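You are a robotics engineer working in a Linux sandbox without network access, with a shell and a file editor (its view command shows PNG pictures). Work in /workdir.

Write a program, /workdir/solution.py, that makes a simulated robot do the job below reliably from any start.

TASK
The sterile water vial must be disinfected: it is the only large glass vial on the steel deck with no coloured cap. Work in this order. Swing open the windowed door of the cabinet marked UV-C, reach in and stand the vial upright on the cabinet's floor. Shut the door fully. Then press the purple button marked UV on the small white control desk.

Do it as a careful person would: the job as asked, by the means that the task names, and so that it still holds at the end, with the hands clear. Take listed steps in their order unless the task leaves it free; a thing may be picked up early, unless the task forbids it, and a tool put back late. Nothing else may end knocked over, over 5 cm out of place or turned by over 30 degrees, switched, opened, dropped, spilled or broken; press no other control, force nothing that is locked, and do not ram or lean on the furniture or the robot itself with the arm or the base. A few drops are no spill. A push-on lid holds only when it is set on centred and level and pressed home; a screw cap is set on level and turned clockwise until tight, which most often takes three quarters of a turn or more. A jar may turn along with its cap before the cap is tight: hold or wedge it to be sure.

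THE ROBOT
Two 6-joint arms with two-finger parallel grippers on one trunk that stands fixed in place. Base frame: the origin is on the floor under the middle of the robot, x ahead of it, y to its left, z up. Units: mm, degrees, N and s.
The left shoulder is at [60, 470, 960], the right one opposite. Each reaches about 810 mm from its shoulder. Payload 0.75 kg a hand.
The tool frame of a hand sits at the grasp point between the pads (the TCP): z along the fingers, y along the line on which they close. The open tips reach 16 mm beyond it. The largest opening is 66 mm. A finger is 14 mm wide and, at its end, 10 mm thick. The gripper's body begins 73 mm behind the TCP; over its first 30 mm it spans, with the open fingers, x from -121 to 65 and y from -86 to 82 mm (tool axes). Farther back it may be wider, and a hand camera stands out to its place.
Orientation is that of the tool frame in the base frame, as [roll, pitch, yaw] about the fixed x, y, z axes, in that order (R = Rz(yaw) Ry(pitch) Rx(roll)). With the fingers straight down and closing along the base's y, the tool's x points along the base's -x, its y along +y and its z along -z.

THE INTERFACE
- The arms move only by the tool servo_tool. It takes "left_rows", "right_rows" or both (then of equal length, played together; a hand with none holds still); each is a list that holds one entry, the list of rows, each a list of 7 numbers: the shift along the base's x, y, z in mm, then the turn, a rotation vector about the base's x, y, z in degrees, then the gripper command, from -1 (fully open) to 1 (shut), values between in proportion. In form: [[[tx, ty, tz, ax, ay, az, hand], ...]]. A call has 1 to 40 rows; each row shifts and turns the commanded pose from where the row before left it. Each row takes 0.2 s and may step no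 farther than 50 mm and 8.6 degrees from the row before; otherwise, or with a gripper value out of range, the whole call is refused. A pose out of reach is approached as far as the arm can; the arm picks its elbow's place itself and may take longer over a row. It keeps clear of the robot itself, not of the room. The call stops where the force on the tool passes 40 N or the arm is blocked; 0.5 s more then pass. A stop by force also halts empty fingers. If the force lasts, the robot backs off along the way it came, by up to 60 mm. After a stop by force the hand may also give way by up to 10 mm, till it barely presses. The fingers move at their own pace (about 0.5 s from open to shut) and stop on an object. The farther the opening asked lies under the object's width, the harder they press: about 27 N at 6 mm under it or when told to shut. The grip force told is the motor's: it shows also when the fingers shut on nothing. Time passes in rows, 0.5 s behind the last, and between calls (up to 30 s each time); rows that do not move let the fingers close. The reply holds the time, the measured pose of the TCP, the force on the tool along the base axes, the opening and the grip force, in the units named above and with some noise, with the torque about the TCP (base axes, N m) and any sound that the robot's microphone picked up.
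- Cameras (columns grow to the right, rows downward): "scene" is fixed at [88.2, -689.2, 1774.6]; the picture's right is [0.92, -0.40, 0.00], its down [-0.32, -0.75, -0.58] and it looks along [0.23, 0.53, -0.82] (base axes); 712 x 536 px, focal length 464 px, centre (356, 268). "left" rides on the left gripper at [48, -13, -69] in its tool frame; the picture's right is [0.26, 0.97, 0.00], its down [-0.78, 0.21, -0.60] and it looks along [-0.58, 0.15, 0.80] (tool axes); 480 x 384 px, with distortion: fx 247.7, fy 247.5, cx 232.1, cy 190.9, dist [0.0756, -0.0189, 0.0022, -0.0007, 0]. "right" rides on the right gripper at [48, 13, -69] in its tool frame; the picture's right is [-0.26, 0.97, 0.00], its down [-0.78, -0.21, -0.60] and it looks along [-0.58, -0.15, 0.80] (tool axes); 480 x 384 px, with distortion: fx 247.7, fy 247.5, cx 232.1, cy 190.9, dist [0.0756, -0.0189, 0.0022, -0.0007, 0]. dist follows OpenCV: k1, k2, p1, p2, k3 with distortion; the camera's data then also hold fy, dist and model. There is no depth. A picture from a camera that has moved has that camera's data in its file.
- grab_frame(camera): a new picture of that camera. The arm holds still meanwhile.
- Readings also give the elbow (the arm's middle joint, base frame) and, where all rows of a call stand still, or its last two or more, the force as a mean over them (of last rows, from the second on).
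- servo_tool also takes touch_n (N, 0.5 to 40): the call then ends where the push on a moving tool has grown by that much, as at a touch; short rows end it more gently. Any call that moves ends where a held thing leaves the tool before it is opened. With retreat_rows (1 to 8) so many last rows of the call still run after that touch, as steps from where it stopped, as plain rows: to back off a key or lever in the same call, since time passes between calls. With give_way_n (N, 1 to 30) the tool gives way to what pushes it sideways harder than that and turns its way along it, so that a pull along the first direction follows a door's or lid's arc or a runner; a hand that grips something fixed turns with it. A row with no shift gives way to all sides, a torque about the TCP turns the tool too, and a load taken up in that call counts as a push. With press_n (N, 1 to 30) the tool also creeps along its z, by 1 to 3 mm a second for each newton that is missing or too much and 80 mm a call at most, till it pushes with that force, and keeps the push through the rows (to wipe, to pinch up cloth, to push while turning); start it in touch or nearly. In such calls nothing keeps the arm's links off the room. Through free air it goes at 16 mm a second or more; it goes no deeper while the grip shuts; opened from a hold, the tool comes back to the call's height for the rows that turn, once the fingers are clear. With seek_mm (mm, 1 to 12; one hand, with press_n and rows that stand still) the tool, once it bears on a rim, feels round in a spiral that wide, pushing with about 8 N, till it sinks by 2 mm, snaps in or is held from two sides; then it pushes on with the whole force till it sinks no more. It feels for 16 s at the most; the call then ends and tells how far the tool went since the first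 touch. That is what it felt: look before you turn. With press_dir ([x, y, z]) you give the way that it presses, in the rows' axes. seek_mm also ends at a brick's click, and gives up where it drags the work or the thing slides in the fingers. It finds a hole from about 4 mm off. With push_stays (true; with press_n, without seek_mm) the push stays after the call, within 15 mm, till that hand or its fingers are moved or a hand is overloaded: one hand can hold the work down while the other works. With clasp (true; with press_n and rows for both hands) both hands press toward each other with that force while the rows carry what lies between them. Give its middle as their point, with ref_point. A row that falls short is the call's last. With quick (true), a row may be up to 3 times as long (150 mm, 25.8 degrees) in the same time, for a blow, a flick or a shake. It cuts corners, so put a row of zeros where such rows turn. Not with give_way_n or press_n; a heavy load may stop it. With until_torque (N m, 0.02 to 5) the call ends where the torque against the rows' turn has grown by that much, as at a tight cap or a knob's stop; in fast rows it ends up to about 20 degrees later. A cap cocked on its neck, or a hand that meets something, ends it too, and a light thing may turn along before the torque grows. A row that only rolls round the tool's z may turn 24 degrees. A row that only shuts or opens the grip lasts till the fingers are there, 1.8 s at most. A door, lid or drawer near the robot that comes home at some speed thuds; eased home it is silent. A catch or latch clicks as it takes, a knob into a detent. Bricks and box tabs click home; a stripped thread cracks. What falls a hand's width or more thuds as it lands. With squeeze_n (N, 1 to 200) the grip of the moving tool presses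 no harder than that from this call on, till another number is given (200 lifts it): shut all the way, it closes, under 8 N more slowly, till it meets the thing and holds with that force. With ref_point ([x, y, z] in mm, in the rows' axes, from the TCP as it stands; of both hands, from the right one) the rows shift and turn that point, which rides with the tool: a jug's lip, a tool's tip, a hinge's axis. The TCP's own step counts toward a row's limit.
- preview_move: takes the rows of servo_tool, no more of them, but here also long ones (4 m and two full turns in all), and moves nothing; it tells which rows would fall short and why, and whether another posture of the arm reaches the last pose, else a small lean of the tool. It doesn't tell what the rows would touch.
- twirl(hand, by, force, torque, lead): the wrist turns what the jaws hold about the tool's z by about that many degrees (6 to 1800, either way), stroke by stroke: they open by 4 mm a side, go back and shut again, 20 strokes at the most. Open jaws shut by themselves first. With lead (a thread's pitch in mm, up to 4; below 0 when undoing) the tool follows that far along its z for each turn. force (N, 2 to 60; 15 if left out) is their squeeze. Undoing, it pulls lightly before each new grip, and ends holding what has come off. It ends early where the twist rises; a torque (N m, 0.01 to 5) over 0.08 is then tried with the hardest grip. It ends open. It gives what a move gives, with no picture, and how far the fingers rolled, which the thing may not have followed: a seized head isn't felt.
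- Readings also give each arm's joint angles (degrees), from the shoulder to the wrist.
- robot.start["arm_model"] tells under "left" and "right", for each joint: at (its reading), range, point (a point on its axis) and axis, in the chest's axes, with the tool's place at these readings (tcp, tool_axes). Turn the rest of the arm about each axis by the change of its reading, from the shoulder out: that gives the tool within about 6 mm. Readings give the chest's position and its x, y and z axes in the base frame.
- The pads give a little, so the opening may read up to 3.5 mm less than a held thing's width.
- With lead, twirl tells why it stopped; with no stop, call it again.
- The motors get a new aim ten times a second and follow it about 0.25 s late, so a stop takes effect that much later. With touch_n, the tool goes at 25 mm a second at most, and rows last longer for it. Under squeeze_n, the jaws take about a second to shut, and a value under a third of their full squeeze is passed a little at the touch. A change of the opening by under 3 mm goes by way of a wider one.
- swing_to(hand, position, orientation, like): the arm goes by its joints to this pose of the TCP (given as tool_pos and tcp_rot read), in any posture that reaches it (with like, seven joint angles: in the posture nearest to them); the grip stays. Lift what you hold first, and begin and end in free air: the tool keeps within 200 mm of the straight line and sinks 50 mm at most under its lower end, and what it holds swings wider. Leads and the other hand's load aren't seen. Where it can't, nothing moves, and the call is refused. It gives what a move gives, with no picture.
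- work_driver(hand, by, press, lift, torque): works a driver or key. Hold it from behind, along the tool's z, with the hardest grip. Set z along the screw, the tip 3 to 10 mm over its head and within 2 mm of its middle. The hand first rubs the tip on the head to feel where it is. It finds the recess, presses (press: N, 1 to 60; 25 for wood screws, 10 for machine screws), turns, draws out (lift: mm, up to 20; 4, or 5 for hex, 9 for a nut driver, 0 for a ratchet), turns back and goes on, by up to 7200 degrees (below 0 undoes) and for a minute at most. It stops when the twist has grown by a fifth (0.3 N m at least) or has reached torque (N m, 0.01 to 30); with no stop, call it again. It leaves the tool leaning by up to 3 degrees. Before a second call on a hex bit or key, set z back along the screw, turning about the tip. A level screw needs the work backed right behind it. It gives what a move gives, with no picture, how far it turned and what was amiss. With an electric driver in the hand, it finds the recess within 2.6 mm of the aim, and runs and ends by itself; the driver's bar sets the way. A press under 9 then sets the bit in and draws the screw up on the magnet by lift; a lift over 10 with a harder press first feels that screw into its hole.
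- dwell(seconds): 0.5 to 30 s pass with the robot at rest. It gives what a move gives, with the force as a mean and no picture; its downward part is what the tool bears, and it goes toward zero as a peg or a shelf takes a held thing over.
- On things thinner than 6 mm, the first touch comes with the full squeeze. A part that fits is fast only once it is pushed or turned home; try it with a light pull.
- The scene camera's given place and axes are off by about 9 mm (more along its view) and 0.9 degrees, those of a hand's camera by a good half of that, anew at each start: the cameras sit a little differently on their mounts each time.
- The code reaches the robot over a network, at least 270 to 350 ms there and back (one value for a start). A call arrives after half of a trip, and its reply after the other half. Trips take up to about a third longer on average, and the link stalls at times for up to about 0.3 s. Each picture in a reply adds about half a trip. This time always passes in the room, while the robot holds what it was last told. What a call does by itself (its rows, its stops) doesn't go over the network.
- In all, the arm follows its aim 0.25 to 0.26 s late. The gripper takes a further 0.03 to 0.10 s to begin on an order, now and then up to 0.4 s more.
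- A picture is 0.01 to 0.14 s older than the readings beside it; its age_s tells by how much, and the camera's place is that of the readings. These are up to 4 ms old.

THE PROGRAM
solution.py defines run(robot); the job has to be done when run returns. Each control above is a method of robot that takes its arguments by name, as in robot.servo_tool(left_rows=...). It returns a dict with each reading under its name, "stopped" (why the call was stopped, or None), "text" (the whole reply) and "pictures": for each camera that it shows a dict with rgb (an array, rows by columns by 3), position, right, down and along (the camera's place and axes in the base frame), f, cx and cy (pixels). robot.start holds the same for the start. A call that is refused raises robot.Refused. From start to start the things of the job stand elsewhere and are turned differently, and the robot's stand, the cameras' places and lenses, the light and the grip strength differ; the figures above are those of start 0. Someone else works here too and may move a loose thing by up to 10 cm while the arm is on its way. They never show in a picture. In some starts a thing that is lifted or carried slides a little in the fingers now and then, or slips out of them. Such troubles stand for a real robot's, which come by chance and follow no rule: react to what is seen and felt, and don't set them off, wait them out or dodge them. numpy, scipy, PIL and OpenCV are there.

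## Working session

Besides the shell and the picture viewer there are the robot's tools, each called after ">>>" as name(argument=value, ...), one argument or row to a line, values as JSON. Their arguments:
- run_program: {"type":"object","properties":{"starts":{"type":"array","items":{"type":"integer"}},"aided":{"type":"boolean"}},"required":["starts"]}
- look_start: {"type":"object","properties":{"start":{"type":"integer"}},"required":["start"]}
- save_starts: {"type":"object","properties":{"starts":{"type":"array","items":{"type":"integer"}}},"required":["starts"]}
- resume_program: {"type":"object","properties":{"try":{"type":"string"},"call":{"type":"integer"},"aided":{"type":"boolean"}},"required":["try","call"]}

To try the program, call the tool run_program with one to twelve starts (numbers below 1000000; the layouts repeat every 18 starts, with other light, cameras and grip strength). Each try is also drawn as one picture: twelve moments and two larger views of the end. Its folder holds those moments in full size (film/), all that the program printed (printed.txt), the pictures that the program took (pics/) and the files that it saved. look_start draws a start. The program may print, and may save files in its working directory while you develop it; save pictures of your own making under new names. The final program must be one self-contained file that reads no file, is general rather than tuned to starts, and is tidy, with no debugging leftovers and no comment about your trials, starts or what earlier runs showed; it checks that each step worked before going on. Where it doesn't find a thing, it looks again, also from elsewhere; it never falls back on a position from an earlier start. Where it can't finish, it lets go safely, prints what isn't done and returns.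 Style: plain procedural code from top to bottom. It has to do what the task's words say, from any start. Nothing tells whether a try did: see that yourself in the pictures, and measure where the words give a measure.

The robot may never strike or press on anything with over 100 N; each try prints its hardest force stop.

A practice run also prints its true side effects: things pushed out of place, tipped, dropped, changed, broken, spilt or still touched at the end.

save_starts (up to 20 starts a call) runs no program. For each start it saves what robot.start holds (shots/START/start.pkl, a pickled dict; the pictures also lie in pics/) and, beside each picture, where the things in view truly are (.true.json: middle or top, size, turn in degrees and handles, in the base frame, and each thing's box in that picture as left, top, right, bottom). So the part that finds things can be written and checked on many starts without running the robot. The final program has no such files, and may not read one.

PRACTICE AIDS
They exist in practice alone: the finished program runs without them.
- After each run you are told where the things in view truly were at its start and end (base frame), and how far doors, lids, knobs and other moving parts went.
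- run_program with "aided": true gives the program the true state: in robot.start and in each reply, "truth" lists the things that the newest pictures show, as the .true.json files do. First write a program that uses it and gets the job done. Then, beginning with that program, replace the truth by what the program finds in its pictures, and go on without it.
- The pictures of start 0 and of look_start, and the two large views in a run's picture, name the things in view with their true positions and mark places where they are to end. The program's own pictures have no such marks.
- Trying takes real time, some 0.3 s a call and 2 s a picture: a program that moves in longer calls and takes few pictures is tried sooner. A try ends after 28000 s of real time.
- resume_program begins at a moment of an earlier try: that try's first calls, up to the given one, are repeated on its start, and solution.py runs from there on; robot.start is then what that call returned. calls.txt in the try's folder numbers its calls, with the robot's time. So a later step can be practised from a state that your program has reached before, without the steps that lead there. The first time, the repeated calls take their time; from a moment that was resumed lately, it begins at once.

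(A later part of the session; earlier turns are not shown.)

View /tmp/x.png

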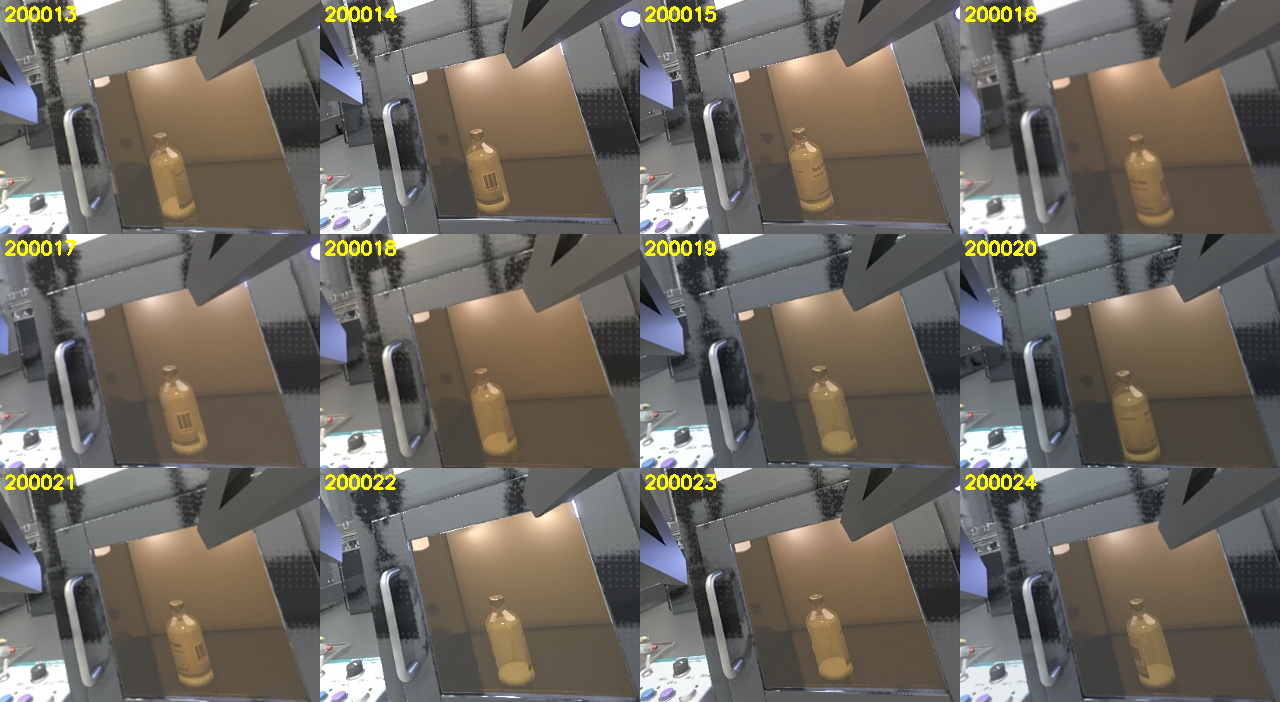

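```bash
cd /workdir && sed -n 880,1343p solution.py
```

```text
            return p, R
    raise Trouble("the cabinet is out of the left arm's reach")


def doorway(p, R):
    """Where the way into the cabinet that ends at this pose begins."""
    return p - heading(R) * (p[0] + 50) / heading(R)[0]


def way_to_door(p, R, pitch):
    """The poses by which the lifted vial gets past the desk and before the cabinet."""
    goal, ahead = plan_reach(GRIP_HEIGHT, pitch)
    x, y, _ = doorway(goal, ahead)
    return [(np.r_[min(p[0], -80), p[1:]], R), (np.array([x - 20, y + 30, p[2]]), ahead)]


def grasp_choices(foot, pitch):
    """The yaws at which the left hand has room to take the vial from the side, best first."""
    choices = []
    for yaw in range(-120, 121, 5):
        R = facing(yaw, pitch)
        way = np.array([grip_place(foot, R, short) for short in np.linspace(0, STAND_OFF, 4)])
        joints = np.array([joints_for("left", p, R) for p in way])
        bend, roll = abs(joints[:, 4]), abs(joints[:, 3])
        if (within_range(joints) and bend.min() > 25 and np.hypot(*wrist_offset(way, R).T[:2]).min() > 160
                and joints[:, 2].min() > 50 and (gap := clearance(way, R).min()) > 6):
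            strain = max(0, roll.max() - 110, bend.max() - 80)
            choices.append((min(gap, 18) - 0.05 * abs(yaw) - 0.1 * strain, yaw))
    return [yaw for _, yaw in sorted(choices, reverse=True)]


def plan_grasp(foot, margin):
    """Yaw and pitch of the best grasp that the arm can come to and carry away from, with a margin to its body."""
    for pitch in (20, 25, 35):
        for yaw in grasp_choices(foot, pitch):
            R, hover = facing(yaw, pitch), plan_hover(foot, yaw, pitch)
            tight = foot - margin * np.array([1, 0, 1])
            lifted = grip_place(foot, R) + 15 * UP
            stations = [(grip_place(tight, R, STAND_OFF), R), (grip_place(tight, R), R), (lifted, R)]
            stations += way_to_door(lifted, R, pitch)
            way_down = joint_path("left", hover, stations, 20)
            way_over = np.linspace(read_joints("left"), joints_for("left", *hover), 13)[1:]
            if (way_down is not None and within_range(way_over)
                    and min(clearance(*true_pose("left", q, job.cell, job.arms["left"].error)) for q in way_over) > 20
                    and in_reach("left", [*way_over, *way_down[::len(way_down) // 28 + 1]])):
                return yaw, pitch
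    raise Trouble("the vial stands where the left hand cannot take it")


# ---------------------------------------------------------------- the cell and the door

LOOKOUT = np.array([-200.0, 440, 1090]), facing(0, 80)
LEVEL_REST = np.array([-150.0, 440, 1050]), facing(0, 10)
RIGHT_REST = np.array([-220.0, 100, 1030]), facing(30, 30)
DOOR_WIDE = 80.0
DOOR_SWEEP = 335.0  # a vial nearer to the hinge than this is in the way of the door or of the hand on it


def find_cell():
    """Find the desk by its buttons, then take the measure of the cell with the left hand's camera."""
    know_camera("left")
    know_camera("right")
    view = make_view("left", job.robot.start["pictures"]["left"])
    lookouts = [(300, 300, 1120), (300, 100, 1120), (300, 500, 1120), (250, 250, 1180)]
    while (button := spot_uv_button(view)) is None:
        if not lookouts:
            raise Trouble("the control desk was not found")
        go("left", lookouts.pop(0), facing(0, 85))
        view = look("left")
    job.cell[:2] = (button - UV_BUTTON)[:2]
    calibrate(view)
    seen = 0
    for p, yaw, pitch in (((-200, 420, 1090), 0, 80), ((-200, 330, 1040), -20, 50), ((-160, 250, 1000), -15, 45)):
        go("left", p, facing(yaw, pitch))
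        seen += calibrate(look("left"))
    if seen < 2:
        raise Trouble("the cabinet was not recognised")
    go("left", *LOOKOUT)


def face_door():
    """Bring the right hand before the door and take the measure of that arm."""
    go("right", in_cell((310, -400, 1100)), facing(15, 90))
    flip_wrist("right", in_cell((330, -200, 1100)), facing(45, 1))
    seen = 0
    for p, yaw, pitch in (((-200, 150, 1050), 25, 35), ((-170, 210, 980), 20, 30), ((-200, 190, 1020), 20, 40)):
        go("right", p, facing(yaw, pitch))
        seen += calibrate(look("right"))
    if seen < 2:
        raise Trouble("the right hand's camera did not find the door")
    go("right", *RIGHT_REST)


def at_handle(angle, back=4):
    """The right hand's pose at the handle of the door when that stands at the given angle."""
    R = facing(angle + 20, 10)
    return euler("z", angle) @ HANDLE - back * R[:, 2], R


def hand_angle():
    """The angle of the door whose handle lies in the right hand."""
    p, R = pose("right")
    x, y, _ = p + 4 * R[:, 2]
    return np.degrees(np.arctan2(HANDLE[0], HANDLE[1]) - np.arctan2(x, y))


def take_handle(angle):
    """Grip the handle of the door, which is thought to stand at this angle."""
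    for attempt in range(3):
        set_jaws("right", 44)
        go("right", *at_handle(angle, 60), within=4)
        if attempt or angle:
            angle = max(0, see_door_angle(look("right"), angle))
        go("right", *at_handle(angle, 25), within=3, step=12)
        go("right", *at_handle(angle), within=2.5, step=8)
        if 5 < set_jaws("right", 0) < 14:
            job.arms["right"].lag = NO_LAG
            return
    raise Trouble("the door's handle could not be gripped")


def leave_handle():
    angle = hand_angle()
    set_jaws("right", 44)
    go("right", *at_handle(angle, 70), step=12)
    set_jaws("right", WIDE)


def swing_door(goal, step):
    """Lead the door along its arc; where that is stopped, go on more slowly, with a new grip if need be."""
    for _ in range(3):
        angles = np.linspace(hand_angle(), goal, int(abs(goal - hand_angle()) / 3) + 2)[1:]
        stopped = glide("right", [at_handle(angle) for angle in angles], step, learn=False)
        if has_lost_hold("right"):
            take_handle(hand_angle())
        elif not stopped or abs(hand_angle() - goal) < 1:
            return
        step /= 2
    raise Trouble("the door does not move freely")


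def open_door():
    """Pull the door off its catch and swing it wide. The right hand keeps hold of it."""
    take_handle(0)
    job.door_open = True
    swing_door(5, 8)
    swing_door(DOOR_WIDE, 20)
    if hand_angle() < DOOR_WIDE - 8:
        raise Trouble("the door did not open far enough")


def shut_door():
    """Ease the door home, let go of it, and see that it stays there."""
    swing_door(5, 20)
    for overshoot in (0, 0.5, 1):
        swing_door(-overshoot, 5)
        leave_handle()
        go("right", *RIGHT_REST)
        go("left", (-170, 400, 1040), facing(-25, 60))
        view = look("left")
        calibrate(view, None)
        angle = see_door_angle(view, 0)
        go("left", *LOOKOUT)
        if angle < 1:
            job.door_open = False
            return
        take_handle(angle)
    raise Trouble("the door does not stay shut")


# ---------------------------------------------------------------- the vial

def rest_left(bend):
    """Bring the left hand, which is clear of the vial, to rest with its fingers down (1) or level (-1)."""
    arm = job.arms["left"]
    if arm.bend > 0:
        go("left", *LOOKOUT)
    else:
        p, R = pose("left")
        if p[2] < 930:
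            go("left", [min(p[0], -60), p[1], 950], R, step=15)
        sweep("left", *LEVEL_REST)
    if arm.bend != bend:
        flip_wrist("left", *(LOOKOUT if bend > 0 else LEVEL_REST))


def look_down(p, pitch, spot):
    """Look at a spot on the deck from above p, or from as near to that as the left arm reaches."""
    p = np.array(p, float)
    while joints_for("left", p, facing(0, pitch))[2] < 35 and p[1] < LOOKOUT[0][1]:
        p[1] += 10
    go("left", p, facing(np.degrees(np.arctan2(spot[1] - p[1], spot[0] - p[0] + 80)), pitch))
    return look("left")


def find_vial():
    """Look for the vial from above, then from close by. Returns where its foot stands."""
    rest_left(1)
    others = []
    for x, y, pitch in ((-200, 440, 90), (-230, 290, 90), (-170, 600, 90), (-260, 470, 100), (-170, 720, 90),
                        (-260, 620, 100), (-200, 360, 70)):
        foot, score = vial_on_deck(look_down((x, y, 1090), pitch, (x, y)), others)
        if score > 0.33:
            view = look_down((min(foot[0] - 15, -140), max(foot[1], 240), 995), 85, foot)
            foot, score = vial_on_deck(view, others)
            if score > 0.45 and cap_is_bare(view, foot):
                return foot
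            if score > 0.45:
                others.append(foot)
    raise Trouble("no vial without a coloured cap was seen standing on the deck")


def confirm_vial(foot, reach, wary):
    """Look from the side whether the vial still stands at foot. Returns its place, set right mainly across
    the line of sight, or None. Unless wary, only a clear sight of it elsewhere counts against the place."""
    seen, score = vial_near(look("left"), foot, reach)
    ahead = heading(pose("left")[1])
    if np.linalg.norm(seen - foot) < 18 and score > 0.28:
        return foot + (seen - foot) * [1, 1, 0] - 0.7 * ahead * ((seen - foot) @ ahead)
    return None if wary or score > 0.4 else foot


def close_in(foot, margin, wary):
    """Bring the jaws round the vial, looking at it at each stage. False if it is no longer there."""
    yaw, pitch = plan_grasp(foot, margin)
    R = facing(yaw, pitch)
    sweep("left", *plan_hover(foot, yaw, pitch))
    foot = confirm_vial(foot, 60, wary)
    for short in (STAND_OFF, 35, 0):
        if foot is not None:
            go("left", grip_place(foot, R, short), R, within=2.5, step=12 if short > 50 else 8)
            foot = confirm_vial(foot, 30, wary)
    job.grip = np.array([GRIP_LEAD, pose("left")[0][2] - DECK_Z, pitch])
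    return foot is not None


def carry_to(p, R, step):
    """Carry the vial to a pose. A hand that is still too high after one correction is left so: the vial may
    have slid down in the jaws and rest on what lies below it."""
    for _ in range(2):
        go("left", p, R, step=step)
        here = pose("left")[0]
        if np.linalg.norm(here - p) < 3:
            return
    go("left", np.r_[p[:2], max(p[2], here[2])], R, within=3, step=step)


def take_vial():
    """Find the vial, grip it from the side and lift it off the deck."""
    before = np.zeros(3)
    for _ in range(5):
        foot = find_vial()
        rest_left(-1)
        go("left", (-170, 400, 1010), facing(-10, 45))
        calibrate(look("left"), None)
        go("left", (-170, 400, 1010), facing(-10, 20))
        if close_in(foot, 8, wary=np.linalg.norm(foot - before) > 8):
            if abs(set_jaws("left", 0) - 2 * VIAL_RADIUS) < 5:
                p, R = pose("left")
                carry_to(p + 15 * UP, R, 6)
                return
            set_jaws("left", WIDE)
        before = foot
    raise Trouble("the vial could not be gripped")


def check_grip(wary=False):
    """See whether the vial has slid in the jaws. True if the grip is still a sound one; if wary, only where
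    the vial is clearly seen. A plain slide downward is believed more readily than any other change."""
    grip, score = vial_in_hand(look("left"))
    change = grip - job.grip
    moved = np.array([abs(change[0]) > 6, change[1] > 2, abs(change[2]) > 7])
    seen = score > (0.4 if moved[0] or moved[2] else 0.3)
    if seen:
        job.grip += change * moved
    if (wary and not seen) or abs(opening("left") - job.arms["left"].holding) > 4:
        return False
    lead, height, pitch = job.grip
    return -10 < lead < 17 and height < 71 and 10 < pitch < 40


def set_down(p, yaw, floor):
    """Lower the vial onto the floor below p until that bears it, and open the jaws."""
    _, height, pitch = job.grip
    p, R = np.r_[p[:2], floor + height], facing(yaw, pitch)
    carry_to(p + 9 * UP, R, 8)
    for sink in range(-4, 29, 4):
        stopped = follow("left", [joints_for("left", p - sink * UP, R)] * 3, learn=False)
        above = pose("left")[0][2] - p[2]
        if stopped or above + sink > (7 if above < 4 else 18):
            break
    follow("left", [joints_for("left", p + (above - 3) * UP, R)] * 3, learn=False)
    set_jaws("left", WIDE)


def carry_aside():
    """Carry the vial out of the door's way and set it down on the deck."""
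    p, R = pose("left")
    aside = np.array([min(p[0], -90), 450, p[2]])
    go("left", aside, R, step=15, via=[(aside * [1, 0, 1] + p * [0, 1, 0], R)])
    check_grip()
    set_down(aside, yaw_of(R), DECK_Z)


def carry_in(wary):
    """Carry the vial over the sill and set it down in the cabinet. If it has slid too far in the jaws
    before that, it is set back on the deck."""
    if check_grip():
        p, R = pose("left")
        via, before = way_to_door(np.r_[p[:2], DECK_Z + 15 + job.grip[1]], R, job.grip[2])
        go("left", *before, step=18, via=[via])
        goal, R = plan_reach(*job.grip[1:])
        carry_to(doorway(goal, R) + 24 * UP, R, 12)
        if check_grip(wary):
            goal, R = plan_reach(*job.grip[1:])
            carry_to(doorway(goal, R) + 24 * UP, R, 8)
            carry_to(goal + 18 * UP - 25 * heading(R), R, 10)
            check_grip()
            set_down(goal, yaw_of(R), FLOOR_Z)
            return
        go("left", doorway(goal, R) + [-50, 30, 15], R, step=12)
    p, R = pose("left")
    set_down(p, yaw_of(R), DECK_Z)


def move_vial(carry, *how):
    """Take the vial and carry it. If it slips out of the grip on the way, let it stand where it is."""
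    try:
        take_vial()
        carry(*how)
    except Trouble:
        if not has_lost_hold("left"):
            raise
        set_jaws("left", WIDE)


def clear_doorway():
    """Make sure that the vial stands clear of the door's swing."""
    for _ in range(4):
        if np.hypot(*find_vial()[:2]) > DOOR_SWEEP:
            rest_left(1)
            return
        move_vial(carry_aside)
    raise Trouble("the vial stands in the door's way")


def draw_back(lead):
    """Draw the hand back from the vial, which should stand in the cabinet this far ahead of it, and look.
    Returns where the vial stands, or None."""
    p, R = pose("left")
    R = facing(yaw_of(R), 20)
    go("left", p - 55 * heading(R) + 3 * UP, R, step=8)
    set_jaws("left", WIDE)
    best, best_score = None, 0.33
    for back, reach in ((55, 15), (75, 15), (95, 48)):
        go("left", np.r_[(p - back * heading(R))[:2], FLOOR_Z + min(back, 75) + 10], R, step=8)
        foot, score = vial_near(look("left"), np.r_[(p + lead * heading(R))[:2], FLOOR_Z], reach)
        if score > best_score:
            best, best_score = foot, score
        if best_score > 0.42:
            break
    return best


def push_deeper(foot):
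    """Slide the standing vial away from the sill with the fingertips, low down so that it does not tip."""
    goal, R = plan_reach(29, 20)
    goal = goal + R[:, 1] * ((foot - goal) @ R[:, 1])
    while joints_for("left", goal, R)[1] > 68:
        goal = goal - heading(R)
    set_jaws("left", 22)
    go("left", foot + 29 * UP - 55 * heading(R), R, within=3, step=8)
    go("left", goal, R, step=5)


def stand_vial_inside():
    """Bring the vial into the cabinet, see that it stands well inside, and take the hand out."""
    for attempt in range(5):
        move_vial(carry_in, attempt < 2)
        if pose("left")[0][0] < -20:
            continue
        foot = draw_back(job.grip[0])
        if foot is not None and foot[0] < 70:
            push_deeper(foot)
            foot = draw_back(35)
        p, R = pose("left")
        go("left", (-130, 330, 980), facing(-5, 20), via=[(doorway(p, R) + 20 * UP, R)])
        if foot is not None and foot[0] > 45:
            rest_left(1)
            return
    raise Trouble("the vial did not come to stand in the cabinet")


# ---------------------------------------------------------------- the button

def press_uv():
    """Press the purple button with the shut fingertips until it clicks, and see that the lamps come on."""
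    dark = window_glow(look("right"))
    R = facing(0, 65)
    touch = UV_BUTTON + 2 * UP - R @ [9, 0, 16]
    for _ in range(3):
        go("left", touch + [-70, 0, 110], R)
        calibrate(look("left"))
        set_jaws("left", 0)
        go("left", touch + 35 * UP, R, within=3)
        go("left", touch + 10 * UP, R, within=2.5, step=6)
        clicks = job.clicks
        for depth in (10, 16, 22):
            if glide("left", [(touch - depth * UP, R)], 3, learn=False) or job.clicks > clicks:
                break
        go("left", touch + 35 * UP, R, step=10)
        set_jaws("left", WIDE)
        go("left", *LOOKOUT)
        if window_glow(look("right")) > 1.4 * dark:
            return
    raise Trouble("the lamps did not come on")


# ---------------------------------------------------------------- the job

def begin(robot):
    """Start from the readings as they are told, with nothing measured yet."""
    job.robot, job.reply = robot, robot.start
    job.cell, job.sightings, job.arms, job.door_open, job.clicks = np.zeros(4), [], {}, False, 0
    for hand in SIDE:
        p, R = read_pose(hand)
        eye, axes = camera_as_read(robot.start["pictures"][hand])
        mount = R.T @ (eye - p), R.T @ axes
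        bend = 1 if robot.start[hand + "_joint angles"][5] > 0 else -1
        job.arms[hand] = SimpleNamespace(bend=bend, width=WIDE, holding=0, error=np.zeros(12),
                                         told_mount=mount, mount=mount, mount_quality=0.6)
        start_afresh(hand)


def let_go():
    """Set down the vial if it is held, open both hands and draw them back."""
    p, R = pose("left")
    try:
        if job.arms["left"].holding and not has_lost_hold("left"):
            set_down(p, yaw_of(R), FLOOR_Z if p[0] > 15 else DECK_Z)
        set_jaws("left", WIDE)
        if p[2] < 930:
            go("left", p - 60 * heading(R) + 25 * UP, R, step=10)
        if job.arms["right"].holding:
            leave_handle()
    except (Trouble, job.robot.Refused) as trouble:
        print(f"The hands could not be drawn back: {trouble}.")
        for hand in SIDE:
            set_jaws(hand, WIDE)


def run(robot):
    begin(robot)
    steps = [("find the cabinet", find_cell), ("find its door", face_door), ("find the vial", clear_doorway),
             ("open the door", open_door), ("stand the vial inside", stand_vial_inside),
             ("shut the door", shut_door), ("press the UV button", press_uv)]
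    for done, (_, step) in enumerate(steps):
        try:
            step()
        except (Trouble, robot.Refused) as trouble:
            print(f"Stopped: {trouble}. Not done: {', '.join(name for name, _ in steps[done:])}.")
            let_go()
            return
    print("The vial stands in the cabinet, the door is shut and the UV lamps are on.")
```

```bash
cd /workdir/runs && for d in 028_* 031_*; do echo "$d swings=$(grep -c swing_to $d/calls.txt) frames=$(grep -c grab_frame $d/calls.txt) calls=$(wc -l < $d/calls.txt) same=$(cmp -s $d/solution.py ../solution.py && echo y || echo n)"; done
python - <<'E'
import glob,cv2,numpy as np
T=[]
for d in sorted(glob.glob('/workdir/runs/031_*')):
    fs=sorted(glob.glob(d+'/pics/*_right.png'))[-2:]
    P=[]
    for f in fs:
        im=cv2.imread(f)[::-1,::-1]
        im=cv2.resize(im[150:,130:450],(213,156),interpolation=cv2.INTER_AREA)
        P.append(im)
    im=np.hstack(P).copy()
    cv2.putText(im,d.split('start')[-1],(4,20),0,.6,(0,255,255),2);T.append(im)
cv2.imwrite('/tmp/y.png',np.vstack([np.hstack(T[i:i+3]) for i in range(0,12,3)]))
E
```

```text
028_start200001 swings=3 frames=24 calls=102 same=y
028_start200002 swings=3 frames=26 calls=113 same=y
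028_start200003 swings=3 frames=24 calls=99 same=y
028_start200004 swings=3 frames=23 calls=100 same=y
028_start200005 swings=3 frames=24 calls=111 same=y
028_start200006 swings=3 frames=23 calls=98 same=y
028_start200007 swings=3 frames=24 calls=111 same=y
028_start200008 swings=5 frames=33 calls=141 same=y
028_start200009 swings=3 frames=24 calls=107 same=y
028_start200010 swings=3 frames=25 calls=101 same=y
028_start200011 swings=3 frames=25 calls=109 same=y
028_start200012 swings=3 frames=24 calls=109 same=y
031_start200013 swings=3 frames=24 calls=112 same=y
031_start200014 swings=3 frames=24 calls=120 same=y
031_start200015 swings=3 frames=24 calls=110 same=y
031_start200016 swings=3 frames=23 calls=99 same=y
031_start200017 swings=3 frames=24 calls=100 same=y
031_start200018 swings=3 frames=24 calls=107 same=y
031_start200019 swings=3 frames=24 calls=106 same=y
031_start200020 swings=3 frames=26 calls=114 same=y
031_start200021 swings=3 frames=23 calls=99 same=y
031_start200022 swings=3 frames=25 calls=116 same=y
031_start200023 swings=3 frames=24 calls=119 same=y
031_start200024 swings=3 frames=23 calls=96 same=y
```

View /tmp/y.png

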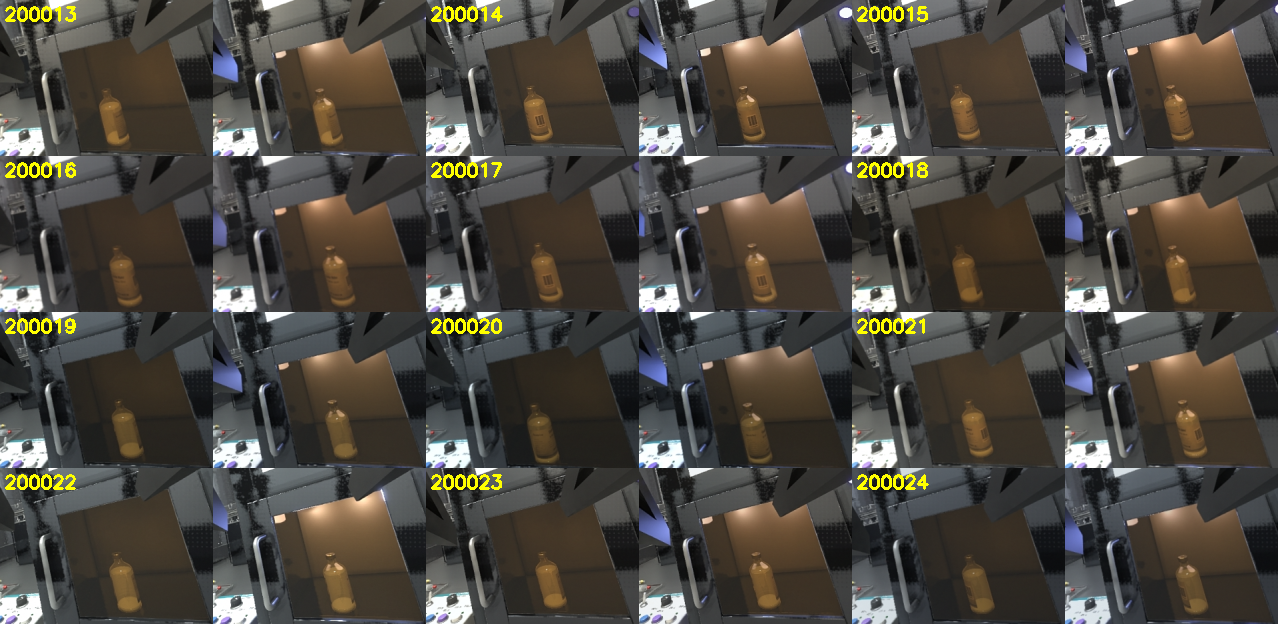

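View /workdir/runs/031_start200014/film.png

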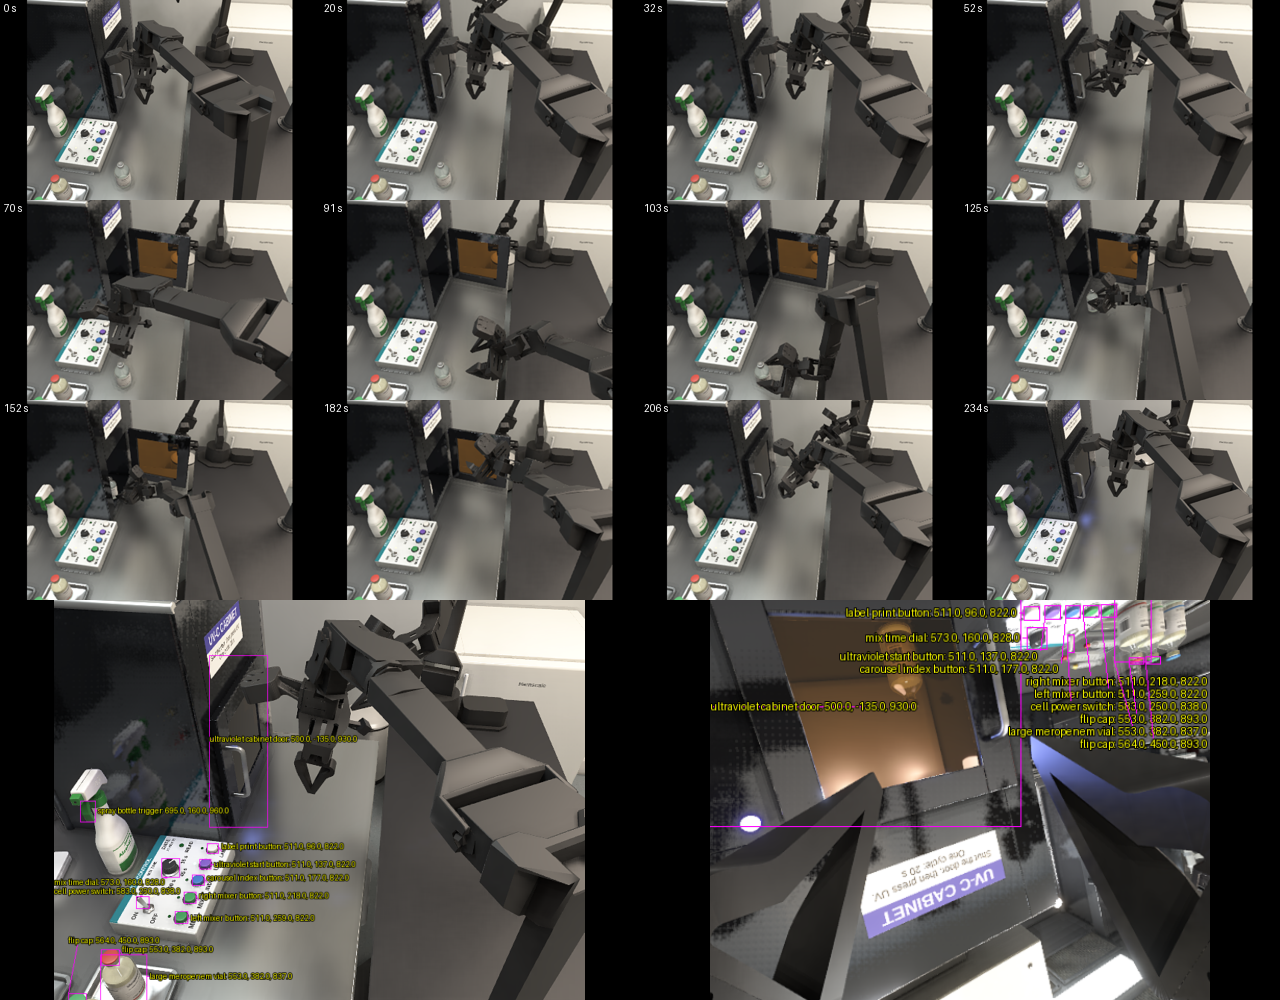

